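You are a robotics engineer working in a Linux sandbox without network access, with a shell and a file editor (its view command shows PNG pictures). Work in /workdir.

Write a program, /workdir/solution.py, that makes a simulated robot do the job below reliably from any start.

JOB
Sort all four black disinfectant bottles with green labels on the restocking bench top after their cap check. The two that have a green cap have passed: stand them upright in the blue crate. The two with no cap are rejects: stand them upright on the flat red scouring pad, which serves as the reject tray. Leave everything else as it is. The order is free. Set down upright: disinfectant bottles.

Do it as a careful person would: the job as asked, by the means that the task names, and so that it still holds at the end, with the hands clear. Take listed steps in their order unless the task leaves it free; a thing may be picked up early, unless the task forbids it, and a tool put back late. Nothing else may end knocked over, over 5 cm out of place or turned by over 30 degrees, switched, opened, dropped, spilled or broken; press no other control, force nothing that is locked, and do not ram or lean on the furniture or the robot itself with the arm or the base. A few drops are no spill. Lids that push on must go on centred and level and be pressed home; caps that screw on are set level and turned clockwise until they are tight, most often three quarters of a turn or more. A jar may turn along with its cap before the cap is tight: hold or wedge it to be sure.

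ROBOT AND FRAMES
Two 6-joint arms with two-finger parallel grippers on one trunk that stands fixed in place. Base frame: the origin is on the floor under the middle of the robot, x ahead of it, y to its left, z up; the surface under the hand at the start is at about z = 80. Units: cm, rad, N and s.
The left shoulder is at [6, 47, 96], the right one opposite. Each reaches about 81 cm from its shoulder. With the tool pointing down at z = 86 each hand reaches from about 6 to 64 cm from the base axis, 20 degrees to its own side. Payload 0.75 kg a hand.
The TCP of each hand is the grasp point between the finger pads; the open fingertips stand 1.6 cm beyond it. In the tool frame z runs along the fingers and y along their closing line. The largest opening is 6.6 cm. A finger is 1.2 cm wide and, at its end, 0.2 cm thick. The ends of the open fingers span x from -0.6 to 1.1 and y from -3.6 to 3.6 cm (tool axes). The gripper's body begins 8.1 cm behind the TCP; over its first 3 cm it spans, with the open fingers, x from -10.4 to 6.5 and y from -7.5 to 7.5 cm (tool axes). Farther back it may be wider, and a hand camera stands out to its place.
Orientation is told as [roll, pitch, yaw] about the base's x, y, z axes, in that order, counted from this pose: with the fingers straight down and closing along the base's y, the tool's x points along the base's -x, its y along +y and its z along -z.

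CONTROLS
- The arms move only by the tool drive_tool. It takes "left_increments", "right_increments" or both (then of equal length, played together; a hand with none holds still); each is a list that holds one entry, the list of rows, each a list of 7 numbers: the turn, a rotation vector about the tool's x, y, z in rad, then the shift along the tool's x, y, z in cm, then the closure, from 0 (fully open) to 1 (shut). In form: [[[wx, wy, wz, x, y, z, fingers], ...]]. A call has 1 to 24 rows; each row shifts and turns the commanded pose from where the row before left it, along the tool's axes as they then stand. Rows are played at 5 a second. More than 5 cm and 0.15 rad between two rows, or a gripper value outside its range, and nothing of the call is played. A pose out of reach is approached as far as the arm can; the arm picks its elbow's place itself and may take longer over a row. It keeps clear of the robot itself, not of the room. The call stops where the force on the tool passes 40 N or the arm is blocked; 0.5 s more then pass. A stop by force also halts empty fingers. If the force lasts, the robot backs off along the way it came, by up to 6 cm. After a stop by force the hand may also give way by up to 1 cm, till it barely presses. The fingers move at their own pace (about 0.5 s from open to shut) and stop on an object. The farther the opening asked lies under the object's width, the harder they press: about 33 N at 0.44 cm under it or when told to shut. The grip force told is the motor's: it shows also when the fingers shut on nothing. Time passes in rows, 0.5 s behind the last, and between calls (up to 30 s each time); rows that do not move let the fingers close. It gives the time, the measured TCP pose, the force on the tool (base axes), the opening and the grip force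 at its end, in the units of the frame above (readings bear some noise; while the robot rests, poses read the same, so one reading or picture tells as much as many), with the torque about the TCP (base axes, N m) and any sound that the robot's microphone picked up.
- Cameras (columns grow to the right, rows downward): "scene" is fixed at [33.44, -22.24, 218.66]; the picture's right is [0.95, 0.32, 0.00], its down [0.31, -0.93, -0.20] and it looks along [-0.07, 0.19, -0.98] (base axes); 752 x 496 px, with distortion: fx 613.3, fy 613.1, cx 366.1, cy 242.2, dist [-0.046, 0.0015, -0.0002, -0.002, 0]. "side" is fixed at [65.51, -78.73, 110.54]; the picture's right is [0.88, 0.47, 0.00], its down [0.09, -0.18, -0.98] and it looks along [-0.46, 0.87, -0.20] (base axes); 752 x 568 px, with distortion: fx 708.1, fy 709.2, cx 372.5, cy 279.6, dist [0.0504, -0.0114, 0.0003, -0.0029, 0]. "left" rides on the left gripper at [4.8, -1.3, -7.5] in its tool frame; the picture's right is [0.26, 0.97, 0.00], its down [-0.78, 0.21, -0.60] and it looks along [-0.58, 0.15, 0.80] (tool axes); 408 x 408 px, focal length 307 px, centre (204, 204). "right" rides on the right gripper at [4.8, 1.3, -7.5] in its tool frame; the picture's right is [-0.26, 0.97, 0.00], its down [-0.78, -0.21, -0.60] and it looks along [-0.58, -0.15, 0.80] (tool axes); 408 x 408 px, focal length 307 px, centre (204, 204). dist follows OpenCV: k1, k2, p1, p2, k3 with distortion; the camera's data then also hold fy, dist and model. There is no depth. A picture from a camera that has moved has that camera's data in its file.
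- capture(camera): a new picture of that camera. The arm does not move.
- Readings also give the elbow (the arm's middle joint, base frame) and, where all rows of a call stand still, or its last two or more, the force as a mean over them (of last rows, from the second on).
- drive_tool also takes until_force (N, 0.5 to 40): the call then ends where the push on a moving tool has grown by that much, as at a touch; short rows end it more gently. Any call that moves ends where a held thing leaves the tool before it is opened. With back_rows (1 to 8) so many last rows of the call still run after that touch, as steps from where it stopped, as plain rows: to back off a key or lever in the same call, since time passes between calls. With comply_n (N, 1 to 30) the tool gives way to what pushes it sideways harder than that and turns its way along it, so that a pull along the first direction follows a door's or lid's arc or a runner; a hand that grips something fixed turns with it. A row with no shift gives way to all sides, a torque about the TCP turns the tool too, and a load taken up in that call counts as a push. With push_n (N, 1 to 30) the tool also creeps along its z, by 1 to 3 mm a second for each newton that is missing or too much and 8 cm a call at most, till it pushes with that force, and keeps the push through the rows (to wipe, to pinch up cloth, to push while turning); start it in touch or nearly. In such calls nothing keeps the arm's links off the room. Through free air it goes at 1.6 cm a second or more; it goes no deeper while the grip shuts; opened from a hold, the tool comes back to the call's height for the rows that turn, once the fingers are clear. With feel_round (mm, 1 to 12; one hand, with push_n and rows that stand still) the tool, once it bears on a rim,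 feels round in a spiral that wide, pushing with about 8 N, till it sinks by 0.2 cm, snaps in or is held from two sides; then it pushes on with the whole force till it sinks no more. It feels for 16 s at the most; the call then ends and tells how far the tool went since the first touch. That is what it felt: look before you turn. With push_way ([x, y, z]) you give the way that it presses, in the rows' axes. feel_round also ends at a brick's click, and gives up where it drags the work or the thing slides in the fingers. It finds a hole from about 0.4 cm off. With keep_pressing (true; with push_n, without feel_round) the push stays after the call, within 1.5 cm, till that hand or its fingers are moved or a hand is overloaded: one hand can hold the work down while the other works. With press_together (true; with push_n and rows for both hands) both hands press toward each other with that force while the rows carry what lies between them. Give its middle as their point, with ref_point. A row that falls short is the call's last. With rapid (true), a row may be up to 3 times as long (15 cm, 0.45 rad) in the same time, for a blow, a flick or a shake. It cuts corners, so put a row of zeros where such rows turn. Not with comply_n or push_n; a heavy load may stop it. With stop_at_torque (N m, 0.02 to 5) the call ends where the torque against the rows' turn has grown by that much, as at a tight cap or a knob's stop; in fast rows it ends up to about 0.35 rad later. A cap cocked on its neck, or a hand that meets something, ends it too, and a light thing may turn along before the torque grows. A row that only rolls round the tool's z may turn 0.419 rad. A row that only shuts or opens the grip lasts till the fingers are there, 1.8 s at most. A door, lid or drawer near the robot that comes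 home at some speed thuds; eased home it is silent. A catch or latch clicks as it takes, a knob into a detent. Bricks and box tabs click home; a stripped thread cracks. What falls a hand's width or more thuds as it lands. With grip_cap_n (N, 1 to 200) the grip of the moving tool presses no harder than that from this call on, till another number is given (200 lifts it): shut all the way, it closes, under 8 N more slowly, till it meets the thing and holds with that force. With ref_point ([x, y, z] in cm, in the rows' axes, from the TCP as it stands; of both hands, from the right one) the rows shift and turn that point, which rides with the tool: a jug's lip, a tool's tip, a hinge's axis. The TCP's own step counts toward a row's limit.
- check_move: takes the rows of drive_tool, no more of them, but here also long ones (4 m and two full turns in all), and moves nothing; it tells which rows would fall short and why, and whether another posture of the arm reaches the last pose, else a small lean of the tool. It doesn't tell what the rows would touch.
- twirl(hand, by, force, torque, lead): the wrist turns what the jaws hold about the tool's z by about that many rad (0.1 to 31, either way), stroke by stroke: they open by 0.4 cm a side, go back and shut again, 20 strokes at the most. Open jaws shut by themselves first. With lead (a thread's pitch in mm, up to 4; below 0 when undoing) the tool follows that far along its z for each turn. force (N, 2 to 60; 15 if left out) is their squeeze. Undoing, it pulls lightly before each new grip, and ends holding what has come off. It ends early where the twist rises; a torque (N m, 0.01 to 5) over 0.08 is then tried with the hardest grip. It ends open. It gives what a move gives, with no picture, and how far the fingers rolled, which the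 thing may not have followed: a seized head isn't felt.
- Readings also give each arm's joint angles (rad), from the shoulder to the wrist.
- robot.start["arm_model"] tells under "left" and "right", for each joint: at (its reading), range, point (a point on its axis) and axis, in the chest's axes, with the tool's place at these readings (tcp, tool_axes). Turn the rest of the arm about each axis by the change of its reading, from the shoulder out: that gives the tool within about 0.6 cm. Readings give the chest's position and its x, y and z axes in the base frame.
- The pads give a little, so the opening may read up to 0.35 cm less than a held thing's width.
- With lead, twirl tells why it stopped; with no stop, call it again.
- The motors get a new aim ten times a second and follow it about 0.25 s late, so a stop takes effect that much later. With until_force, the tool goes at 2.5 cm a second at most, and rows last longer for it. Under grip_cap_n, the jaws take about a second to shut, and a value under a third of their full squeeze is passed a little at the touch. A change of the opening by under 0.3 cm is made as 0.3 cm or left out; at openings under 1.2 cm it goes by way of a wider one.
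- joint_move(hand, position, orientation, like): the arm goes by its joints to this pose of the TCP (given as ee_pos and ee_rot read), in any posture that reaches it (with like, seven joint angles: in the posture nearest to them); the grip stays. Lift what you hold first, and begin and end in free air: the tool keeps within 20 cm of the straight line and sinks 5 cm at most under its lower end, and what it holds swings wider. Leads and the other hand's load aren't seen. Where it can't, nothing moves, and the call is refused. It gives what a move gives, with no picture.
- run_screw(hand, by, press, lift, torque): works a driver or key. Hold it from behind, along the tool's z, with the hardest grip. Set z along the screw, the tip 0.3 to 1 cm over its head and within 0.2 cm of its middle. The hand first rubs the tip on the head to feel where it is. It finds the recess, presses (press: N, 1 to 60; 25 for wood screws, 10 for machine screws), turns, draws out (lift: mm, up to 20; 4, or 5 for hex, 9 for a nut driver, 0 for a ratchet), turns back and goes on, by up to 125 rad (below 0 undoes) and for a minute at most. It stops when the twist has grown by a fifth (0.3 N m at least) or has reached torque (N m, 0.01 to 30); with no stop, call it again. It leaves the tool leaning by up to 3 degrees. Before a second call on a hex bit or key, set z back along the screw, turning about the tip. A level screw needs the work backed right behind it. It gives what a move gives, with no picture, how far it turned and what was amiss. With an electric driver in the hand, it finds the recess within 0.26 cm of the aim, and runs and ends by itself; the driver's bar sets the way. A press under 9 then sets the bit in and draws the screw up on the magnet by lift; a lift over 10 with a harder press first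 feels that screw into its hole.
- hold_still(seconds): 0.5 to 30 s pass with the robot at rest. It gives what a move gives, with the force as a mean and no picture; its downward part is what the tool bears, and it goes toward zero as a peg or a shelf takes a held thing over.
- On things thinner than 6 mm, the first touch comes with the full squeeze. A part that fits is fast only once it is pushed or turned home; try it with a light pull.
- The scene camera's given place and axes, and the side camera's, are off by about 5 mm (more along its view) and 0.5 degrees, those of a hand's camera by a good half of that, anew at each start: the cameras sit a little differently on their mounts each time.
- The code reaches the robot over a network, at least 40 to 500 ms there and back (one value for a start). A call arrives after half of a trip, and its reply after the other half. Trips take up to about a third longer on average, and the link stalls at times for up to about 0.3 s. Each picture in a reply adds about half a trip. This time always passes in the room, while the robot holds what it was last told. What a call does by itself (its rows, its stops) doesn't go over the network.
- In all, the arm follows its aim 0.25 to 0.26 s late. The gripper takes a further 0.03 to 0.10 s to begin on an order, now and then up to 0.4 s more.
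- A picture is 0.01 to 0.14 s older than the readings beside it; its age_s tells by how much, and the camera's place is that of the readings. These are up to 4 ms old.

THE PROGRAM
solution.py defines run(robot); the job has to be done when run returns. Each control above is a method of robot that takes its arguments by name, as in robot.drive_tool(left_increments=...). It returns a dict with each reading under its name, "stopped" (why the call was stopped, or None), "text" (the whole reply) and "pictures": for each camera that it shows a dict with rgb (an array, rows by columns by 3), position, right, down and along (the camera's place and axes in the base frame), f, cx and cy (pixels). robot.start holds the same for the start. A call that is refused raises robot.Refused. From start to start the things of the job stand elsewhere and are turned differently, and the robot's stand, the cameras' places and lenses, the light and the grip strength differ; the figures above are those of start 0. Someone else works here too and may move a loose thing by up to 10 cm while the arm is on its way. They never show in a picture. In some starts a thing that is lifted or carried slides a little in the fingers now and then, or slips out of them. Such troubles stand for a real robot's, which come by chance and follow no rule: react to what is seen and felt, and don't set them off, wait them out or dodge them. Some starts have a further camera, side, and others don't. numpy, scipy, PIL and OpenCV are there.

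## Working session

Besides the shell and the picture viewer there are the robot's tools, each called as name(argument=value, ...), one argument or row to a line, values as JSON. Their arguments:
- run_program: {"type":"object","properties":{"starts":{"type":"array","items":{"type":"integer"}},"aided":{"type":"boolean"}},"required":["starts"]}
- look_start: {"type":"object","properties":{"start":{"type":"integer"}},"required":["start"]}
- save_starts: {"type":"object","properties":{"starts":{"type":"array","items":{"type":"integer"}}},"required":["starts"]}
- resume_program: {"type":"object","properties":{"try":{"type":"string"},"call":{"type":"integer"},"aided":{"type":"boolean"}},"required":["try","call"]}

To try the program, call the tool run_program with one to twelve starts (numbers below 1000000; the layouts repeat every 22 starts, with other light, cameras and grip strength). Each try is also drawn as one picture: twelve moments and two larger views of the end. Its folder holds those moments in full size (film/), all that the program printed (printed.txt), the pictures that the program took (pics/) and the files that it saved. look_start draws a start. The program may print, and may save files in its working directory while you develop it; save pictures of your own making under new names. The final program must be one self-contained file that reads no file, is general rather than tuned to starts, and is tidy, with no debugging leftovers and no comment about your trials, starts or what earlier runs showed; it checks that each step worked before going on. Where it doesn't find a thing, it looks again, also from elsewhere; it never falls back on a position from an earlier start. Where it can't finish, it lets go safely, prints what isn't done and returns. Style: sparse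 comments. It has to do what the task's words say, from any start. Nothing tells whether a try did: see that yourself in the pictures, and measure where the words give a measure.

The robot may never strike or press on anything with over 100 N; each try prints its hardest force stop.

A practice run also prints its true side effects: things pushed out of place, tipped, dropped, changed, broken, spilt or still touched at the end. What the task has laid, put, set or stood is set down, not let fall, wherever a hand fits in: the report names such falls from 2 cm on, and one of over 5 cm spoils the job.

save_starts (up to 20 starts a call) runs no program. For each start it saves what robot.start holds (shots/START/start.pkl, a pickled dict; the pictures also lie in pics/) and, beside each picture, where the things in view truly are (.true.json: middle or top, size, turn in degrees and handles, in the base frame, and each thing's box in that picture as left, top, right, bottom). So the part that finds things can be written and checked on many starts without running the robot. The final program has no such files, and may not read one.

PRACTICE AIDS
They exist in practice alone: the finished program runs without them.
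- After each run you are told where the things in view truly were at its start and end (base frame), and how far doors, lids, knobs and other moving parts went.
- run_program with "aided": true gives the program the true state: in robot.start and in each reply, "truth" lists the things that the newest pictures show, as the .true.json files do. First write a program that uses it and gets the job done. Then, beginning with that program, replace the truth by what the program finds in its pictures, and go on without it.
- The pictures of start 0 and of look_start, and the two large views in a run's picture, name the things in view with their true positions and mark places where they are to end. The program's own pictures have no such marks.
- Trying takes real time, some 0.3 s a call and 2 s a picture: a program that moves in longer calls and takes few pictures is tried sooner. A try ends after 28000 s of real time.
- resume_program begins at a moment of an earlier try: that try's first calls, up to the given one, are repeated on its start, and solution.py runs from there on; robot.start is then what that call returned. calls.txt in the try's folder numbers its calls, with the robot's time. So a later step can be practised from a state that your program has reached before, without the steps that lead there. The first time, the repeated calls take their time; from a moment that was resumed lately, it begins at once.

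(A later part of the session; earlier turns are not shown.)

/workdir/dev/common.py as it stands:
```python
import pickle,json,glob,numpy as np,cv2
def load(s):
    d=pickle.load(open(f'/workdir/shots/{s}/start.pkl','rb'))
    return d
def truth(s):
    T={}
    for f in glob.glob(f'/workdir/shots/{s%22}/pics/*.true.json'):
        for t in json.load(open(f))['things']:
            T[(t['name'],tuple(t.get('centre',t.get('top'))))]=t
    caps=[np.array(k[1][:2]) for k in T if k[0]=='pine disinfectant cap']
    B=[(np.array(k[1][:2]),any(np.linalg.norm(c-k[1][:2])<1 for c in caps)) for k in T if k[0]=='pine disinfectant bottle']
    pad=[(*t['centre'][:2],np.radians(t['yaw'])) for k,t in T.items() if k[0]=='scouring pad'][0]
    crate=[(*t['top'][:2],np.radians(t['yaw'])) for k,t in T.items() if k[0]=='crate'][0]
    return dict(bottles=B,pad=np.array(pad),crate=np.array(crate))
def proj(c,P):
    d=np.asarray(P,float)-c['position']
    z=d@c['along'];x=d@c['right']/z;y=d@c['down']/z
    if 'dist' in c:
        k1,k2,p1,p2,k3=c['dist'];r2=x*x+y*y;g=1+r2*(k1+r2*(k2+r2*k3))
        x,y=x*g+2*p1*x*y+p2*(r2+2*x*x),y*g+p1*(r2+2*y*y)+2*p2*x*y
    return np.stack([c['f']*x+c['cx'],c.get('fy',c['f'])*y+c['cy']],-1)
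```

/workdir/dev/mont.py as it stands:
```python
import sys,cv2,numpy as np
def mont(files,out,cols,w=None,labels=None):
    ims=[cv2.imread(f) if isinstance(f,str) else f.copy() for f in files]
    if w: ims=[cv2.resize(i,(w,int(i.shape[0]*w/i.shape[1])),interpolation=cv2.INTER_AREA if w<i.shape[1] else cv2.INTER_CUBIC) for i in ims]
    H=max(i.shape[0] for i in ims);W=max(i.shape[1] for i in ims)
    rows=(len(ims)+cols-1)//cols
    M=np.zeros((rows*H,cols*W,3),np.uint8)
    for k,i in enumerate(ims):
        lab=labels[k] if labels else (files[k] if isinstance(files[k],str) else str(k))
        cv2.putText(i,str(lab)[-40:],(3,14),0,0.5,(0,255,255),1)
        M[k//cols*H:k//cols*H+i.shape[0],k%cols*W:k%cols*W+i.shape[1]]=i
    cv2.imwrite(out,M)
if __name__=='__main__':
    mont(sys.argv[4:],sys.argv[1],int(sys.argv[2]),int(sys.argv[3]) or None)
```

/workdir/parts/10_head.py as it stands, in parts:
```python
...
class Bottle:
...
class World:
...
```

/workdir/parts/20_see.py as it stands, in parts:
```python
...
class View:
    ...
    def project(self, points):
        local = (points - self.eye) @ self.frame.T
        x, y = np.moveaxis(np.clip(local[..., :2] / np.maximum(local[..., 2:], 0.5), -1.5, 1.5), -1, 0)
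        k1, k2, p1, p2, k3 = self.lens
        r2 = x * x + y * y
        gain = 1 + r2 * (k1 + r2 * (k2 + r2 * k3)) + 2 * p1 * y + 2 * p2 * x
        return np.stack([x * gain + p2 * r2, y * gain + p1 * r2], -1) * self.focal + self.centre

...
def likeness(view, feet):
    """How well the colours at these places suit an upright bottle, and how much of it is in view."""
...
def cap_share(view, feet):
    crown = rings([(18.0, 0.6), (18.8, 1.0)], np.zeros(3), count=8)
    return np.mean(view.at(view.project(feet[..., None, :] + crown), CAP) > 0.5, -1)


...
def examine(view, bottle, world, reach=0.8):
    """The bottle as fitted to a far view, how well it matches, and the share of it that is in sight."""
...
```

View /workdir/dev/m1.png

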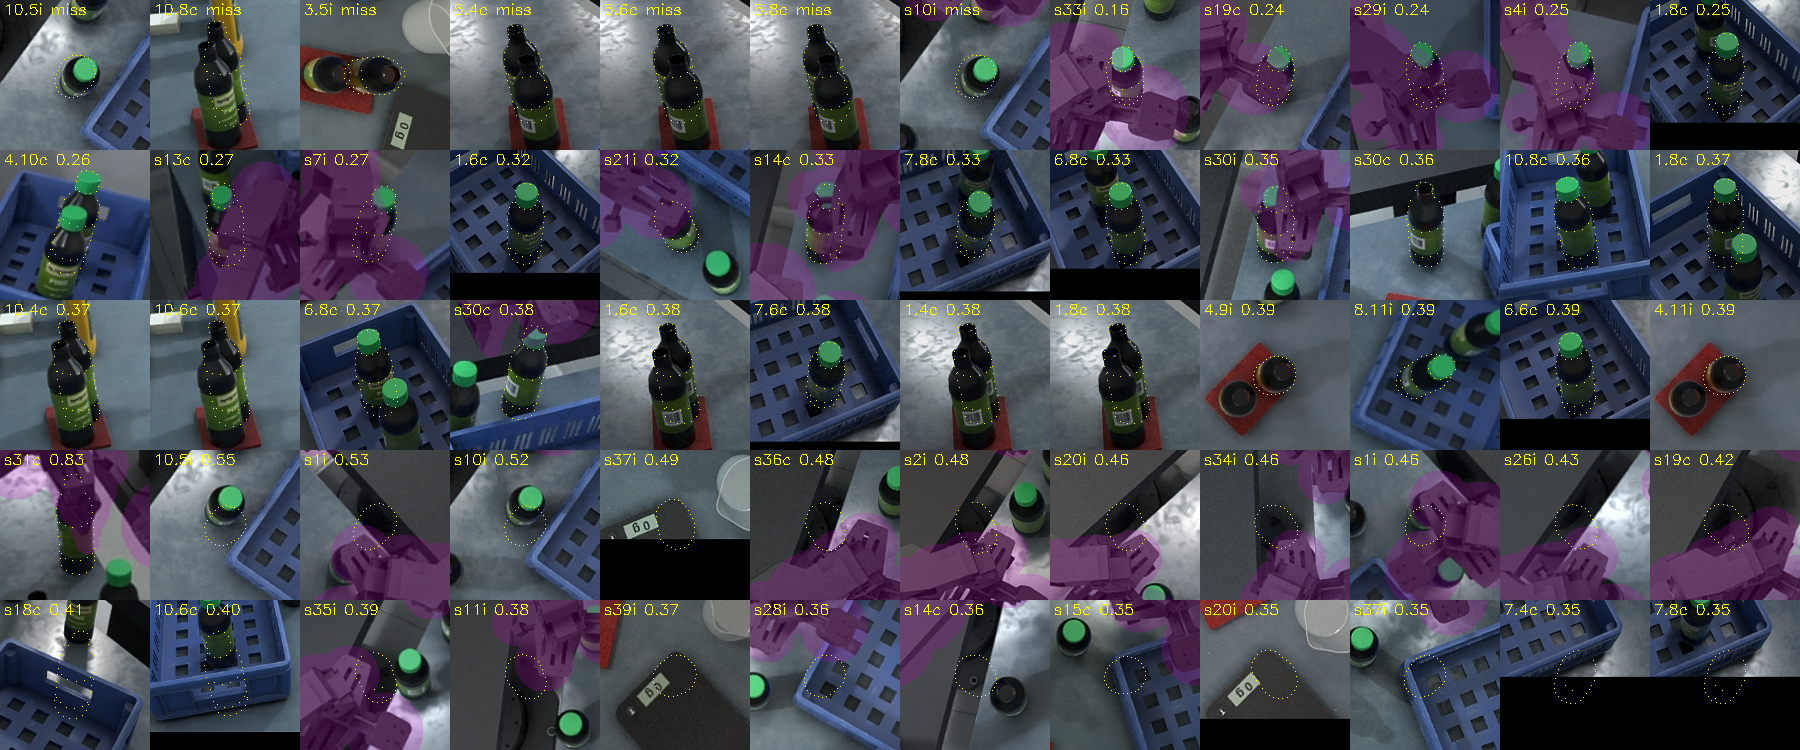

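```bash
cd /workdir && grep -h "down \[" runs/005_start{2,9,10}/printed.txt | sed 's/, /,/g' | cut -c1-230; grep -h -E "lift|carried|hover" runs/005_start{2,10}/printed.txt | cut -c1-100; grep -h -A1 INTERR runs/00*/printed.txt | cut -c1-250 | head -12
```

```text
    down [(2.92,-1.7,2.9),(2.66,-1.56,3.1),(2.29,-1.53,2.8),(1.67,-1.75,3.0),(1.16,-1.86,1.2),(1.03,-1.59,9.3),(0.97,-1.25,7.0)]
    down [(3.02,-1.09,2.7),(2.34,-1.37,3.3),(1.92,-1.39,3.3),(1.43,-1.48,3.9),(0.62,-1.89,2.4),(0.51,-1.6,2.9),(-0.05,-1.76,7.2),(-0.19,-1.5,9.0),(-0.24,-1.15,10.8)]
    down [(2.68,-0.87,3.9),(2.34,-0.81,2.7),(1.86,-0.89,3.2),(1.52,-0.83,3.3),(1.24,-0.71,3.4),(0.62,-0.93,3.4),(0.39,-0.76,3.7),(0.01,-0.74,2.7),(-0.14,-0.49,7.3),(-0.16,-0.11,15.4)]
    down [(2.1,-2.45,3.8),(1.26,-2.89,2.8),(0.86,-2.89,2.1),(0.49,-2.86,2.2),(0.07,-2.88,1.5),(0.01,-2.54,6.4),(-0.01,-2.16,7.3)]
    down [(2.98,-1.62,2.4),(2.66,-1.54,3.6),(2.14,-1.66,4.2),(2.05,-1.35,4.1),(1.62,-1.38,3.9),(1.32,-1.28,3.0),(0.88,-1.32,4.0),(0.59,-1.21,3.7),(0.2,-1.2,6.3),(0.16,-0.84,6.7),(0.02,-0.58,8.7)]
    down [(2.22,-2.08,4.8),(1.67,-2.23,2.4),(1.28,-2.22,2.9),(1.21,-1.89,4.0),(0.74,-1.96,3.7),(0.21,-2.09,3.8),(-0.12,-2.02,3.3),(-0.25,-1.75,6.5),(-0.34,-1.44,9.5),(-0.32,-1.02,9.9)]
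    down [(2.51,-1.05,4.3),(1.84,-1.32,3.4),(1.6,-1.16,4.1),(1.28,-1.08,4.1),(0.89,-1.07,3.2),(0.4,-1.16,6.6),(0.37,-0.79,10.4),(0.34,-0.42,14.1)]
    down [(1.54,-1.9,3.4),(1.13,-1.91,3.4),(0.82,-1.82,2.3),(0.34,-1.9,3.1),(0.15,-1.69,3.2),(0.14,-1.3,9.7),(0.13,-0.91,12.3)]
    down [(2.64,-2.26,4.4),(2.04,-2.46,4.6),(1.61,-2.49,4.3),(0.78,-2.92,2.7),(0.31,-2.99,1.7),(0.18,-2.72,6.8),(0.13,-2.37,7.3)]
    down [(2.66,-1.24,3.3),(2.14,-1.36,3.2),(1.25,-1.85,2.9),(0.84,-1.86,3.5),(0.5,-1.8,7.5),(0.31,-1.59,11.3),(0.28,-1.22,12.3),(0.28,-0.82,14.2)]
    down [(2.9,-1.43,3.7),(2.52,-1.41,4.4),(1.83,-1.7,2.4),(1.44,-1.69,3.8),(0.69,-2.04,3.2),(0.27,-2.06,3.0),(0.05,-1.88,7.2),(0.05,-1.48,10.6),(0.04,-1.09,12.5)]
    down [(2.31,-1.89,3.8),(1.85,-1.95,3.8),(1.34,-2.06,3.9),(0.91,-2.09,2.9),(0.39,-2.21,1.9),(0.13,-2.07,5.2),(0.12,-1.68,9.3),(0.11,-1.29,11.1)]
    lift cmd [ 47.1  -0.5 103.2] err [ 0.08 -0.26 -4.39] F [ -0.3  -1.6 -12.6] w 2.42 bottle-tcp [-0
    carried cmd [ 63.8 -11.5 104.1] err [-0.27  0.08 -2.02] F [-26.2 -16.5 -11.1] w 2.42 bottle-tcp 
    hover cmd [ 64.1 -11.6 103.6] err [-0.33 -0.06 -1.9 ] F [-21.9 -12.7  -8.1] w 2.42 bottle-tcp [-
    lift cmd [ 40.9 -16.8 103.2] err [-0.13 -0.17 -2.9 ] F [  2.6   1.  -13.9] w 2.66 bottle-tcp [-0
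    lift cmd [ 40.9 -17.  103.2] err [-0.11 -0.11 -2.98] F [  2.    1.4 -13.5] w 2.68 bottle-tcp [-0
    carried cmd [ 57.6 -15.9 104.1] err [-0.31  0.01 -1.51] F [-20.6 -11.7  -9.9] w 2.68 bottle-tcp 
    hover cmd [ 57.9 -15.9 103.1] err [-0.22  0.09 -1.16] F [-4.3 -2.  -0.2] w 2.68 bottle-tcp [-0.5
    lift cmd [ 29.7  17.  103.2] err [-0.11  0.16 -2.17] F [  1.2  -1.1 -13.7] w 3.36 bottle-tcp [-0
    carried cmd [ 56.   28.3 104.4] err [-0.12 -0.14 -0.95] F [ 5.2 -2.4  4.1] w 3.36 bottle-tcp [-0
    hover cmd [ 56.1  28.4 102.8] err [-0.18 -0.14 -0.84] F [ 3.3 -2.1  3.5] w 3.36 bottle-tcp [-0.1
    lift cmd [ 29.4   4.8 103.2] err [-0.04  0.09 -2.61] F [ -2.6   5.8 -12.5] w 3.38 bottle-tcp [-0
    carried cmd [ 51.5  17.3 104.4] err [ 0.16  0.01 -1.95] F [15.6 -9.4  3.5] w 3.38 bottle-tcp [-0
    hover cmd [ 51.3  17.3 103.8] err [ 0.17 -0.   -2.48] F [ 20.  -12.    3.7] w 3.38 bottle-tcp [-
    lift cmd [ 34.8 -19.3 103.2] err [-0.04 -0.18 -2.38] F [  0.6   1.6 -14.1] w 2.69 bottle-tcp [-0
    carried cmd [ 62.2 -33.3 104.1] err [ 0.   0.1 -2.3] F [-19.7  -4.5 -13. ] w 2.69 bottle-tcp [ 0
    hover cmd [ 62.2 -33.4 103.9] err [ 0.09  0.14 -2.03] F [14.3  5.2  2.4] w 2.69 bottle-tcp [ 0.1
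    lift cmd [ 49.9 -25.4 103.2] err [-0.13  0.   -2.28] F [ -9.1  -3.  -12.5] w 2.66 bottle-tcp [-0
    carried cmd [ 61.4 -40.9 104.1] err [-0.12 -0.18 -1.3 ] F [-29.6  -2.4 -14.5] w 2.55 bottle-tcp 
    hover cmd [ 61.5 -40.7 102.9] err [ 0.01 -0.18 -1.18] F [ 8.1 -0.7  3.7] w 2.55 bottle-tcp [-0.3
    lift cmd [ 32.8  10.2 103.2] err [-0.15  0.13 -2.86] F [ -0.5  -1.  -14.7] w 3.43 bottle-tcp [-0
    carried cmd [ 57.8  12.8 104.4] err [-0.43  0.09 -1.73] F [-21.7  14.4 -10. ] w 3.39 bottle-tcp 
    hover cmd [ 58.2  12.7 103.6] err [-0.45  0.03 -1.69] F [-25.   15.4 -11.5] w 3.39 bottle-tcp [-
    lift cmd [ 39.5  -2.2 103.2] err [-0.19  0.03 -3.84] F [ -2.9   3.4 -12.2] w 3.39 bottle-tcp [-0
    carried cmd [ 53.5   1.7 104.4] err [ 0.03  0.27 -1.6 ] F [-7.3  8.2 -1.8] w 3.39 bottle-tcp [-0
    hover cmd [ 53.5   1.5 103.5] err [ 0.08  0.18 -1.34] F [ 3.4 -2.4  4.9] w 3.39 bottle-tcp [-0. 
INTERRUPTED stopped in row 7 (left hand): the held thing left the tool; the commanded pose is now the measured one [ 37.29  -6.91 101.75]
    trouble cmd [ 37.3  -6.9 101.8] err [0. 0. 0.] F [-0.1  1.3 -1. ] w 0.0 bottle-tcp [ -5.7   0.  -12.5] tilt 0 foot 80.0
--
INTERRUPTED stopped in row 11 (left hand): the force on the tool passed its limit at 40 N (the readings are from after the stop); the commanded pose is now the measured one [ 43.84  -6.83 101.07]
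    trouble cmd [ 43.8  -6.8 101.1] err [0. 0. 0.] F [-10.8  15.8  -7.2] w 2.67 bottle-tcp [-0.5  0.3 -9.4] tilt 1 foot 82.3
--
INTERRUPTED stopped in row 5 (left hand): the force on the tool passed its limit at 40 N (the readings are from after the stop); the commanded pose is now the measured one [ 36.56 -10.4   97.86]
    trouble cmd [ 36.6 -10.4  97.9] err [0. 0. 0.] F [-9.3 17.7 -6.8] w 3.41 bottle-tcp [-0.5  0.2 -8.3] tilt 3 foot 80.1
--
INTERRUPTED stopped in row 4 (right hand): the held thing left the tool; the commanded pose is now the measured one [ 44.49 -16.63 102.77]
    trouble cmd [ 44.5 -16.6 102.8] err [0. 0. 0.] F [2.9 2.3 2. ] w 0.0 bottle-tcp [ -3.6  -0.4 -13.5] tilt 0 foot 80.0
--
```

```bash
cd /workdir && cat > dev/t.py <<'EOF'
import sys;sys.path.insert(0,'dev')
from seetest import *
d=load(10);v=View(d['pictures']['side']);T=truth(10);w=World([],T['pad'],T['crate'])
b=[b for b,c in T['bottles'] if c and abs(b[0]-42)<2][0]
xy=np.stack(np.meshgrid(np.arange(37,47.),np.arange(-8,2.)),-1).reshape(-1,2);feet=np.c_[xy,np.full(100,80)]
print(b);print(likeness(v,feet)[0].reshape(10,10));print(cap_share(v,feet).reshape(10,10))
p=v.project(np.r_[b,98.8]);print(d['pictures']['side']['rgb'][int(p[1]),int(p[0])],v.maps[int(p[1]),int(p[0])])
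print(examine(v,Bottle(np.r_[b,80],True),w))
EOF
python3 dev/t.py
```

```text
Traceback (most recent call last):
  File "/workdir/dev/t.py", line 4, in <module>
    b=[b for b,c in T['bottles'] if c and abs(b[0]-42)<2][0]
      ~~~~~~~~~~~~~~~~~~~~~~~~~~~~~~~~~~~~~~~~~~~~~~~~~~~^^^
IndexError: list index out of range
```

```bash
cd /workdir && sed -i 's/abs(b\[0\]-42)<2/abs(b[0]-39.5)<2/;s/np.arange(37,47.),np.arange(-8,2.)/np.arange(35,45.),np.arange(-6,4.)/' dev/t.py && python3 dev/t.py
```

```text
[39.5 -2.2]
[[0.3  0.37 0.55 0.52 0.52 0.33 0.51 0.74 0.66 0.18]
 [0.35 0.33 0.56 0.64 0.65 0.55 0.55 0.86 0.7  0.41]
 [0.52 0.48 0.6  0.59 0.64 0.64 0.65 0.93 0.78 0.36]
 [0.56 0.53 0.67 0.57 0.58 0.82 0.73 0.9  0.88 0.6 ]
 [0.62 0.73 0.65 0.62 0.63 0.85 0.84 0.82 0.78 0.7 ]
 [0.74 0.61 0.59 0.55 0.61 0.7  0.69 0.79 0.86 0.65]
 [0.47 0.48 0.55 0.42 0.54 0.57 0.67 0.72 0.7  0.58]
 [0.37 0.24 0.32 0.4  0.38 0.48 0.52 0.65 0.64 0.51]
 [0.35 0.29 0.24 0.25 0.31 0.37 0.36 0.51 0.5  0.45]
 [0.42 0.2  0.26 0.25 0.13 0.13 0.15 0.28 0.4  0.31]]
[[0.   0.   0.   0.   0.   0.   0.   0.   0.   0.  ]
 [0.   0.   0.   0.   0.12 0.19 0.12 0.   0.   0.  ]
 [0.   0.   0.   0.12 0.5  0.62 0.5  0.25 0.   0.  ]
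 [0.   0.   0.   0.44 0.88 1.   0.94 0.5  0.06 0.  ]
 [0.   0.   0.   0.38 0.94 1.   1.   0.62 0.06 0.  ]
 [0.   0.   0.   0.25 0.81 1.   0.88 0.5  0.12 0.  ]
 [0.   0.   0.   0.06 0.38 0.5  0.5  0.19 0.   0.  ]
 [0.   0.   0.   0.   0.   0.06 0.   0.   0.   0.  ]
 [0.   0.   0.   0.   0.   0.   0.   0.   0.   0.  ]
 [0.   0.   0.   0.   0.   0.   0.   0.   0.   0.  ]]
[ 76 184 112] [-0.58  0.    1.23  0.    0.  ]
(Bottle(foot=array([39.83, -1.97, 80.  ]), capped=True), np.float64(0.4592329604608652), np.float64(1.0))
```

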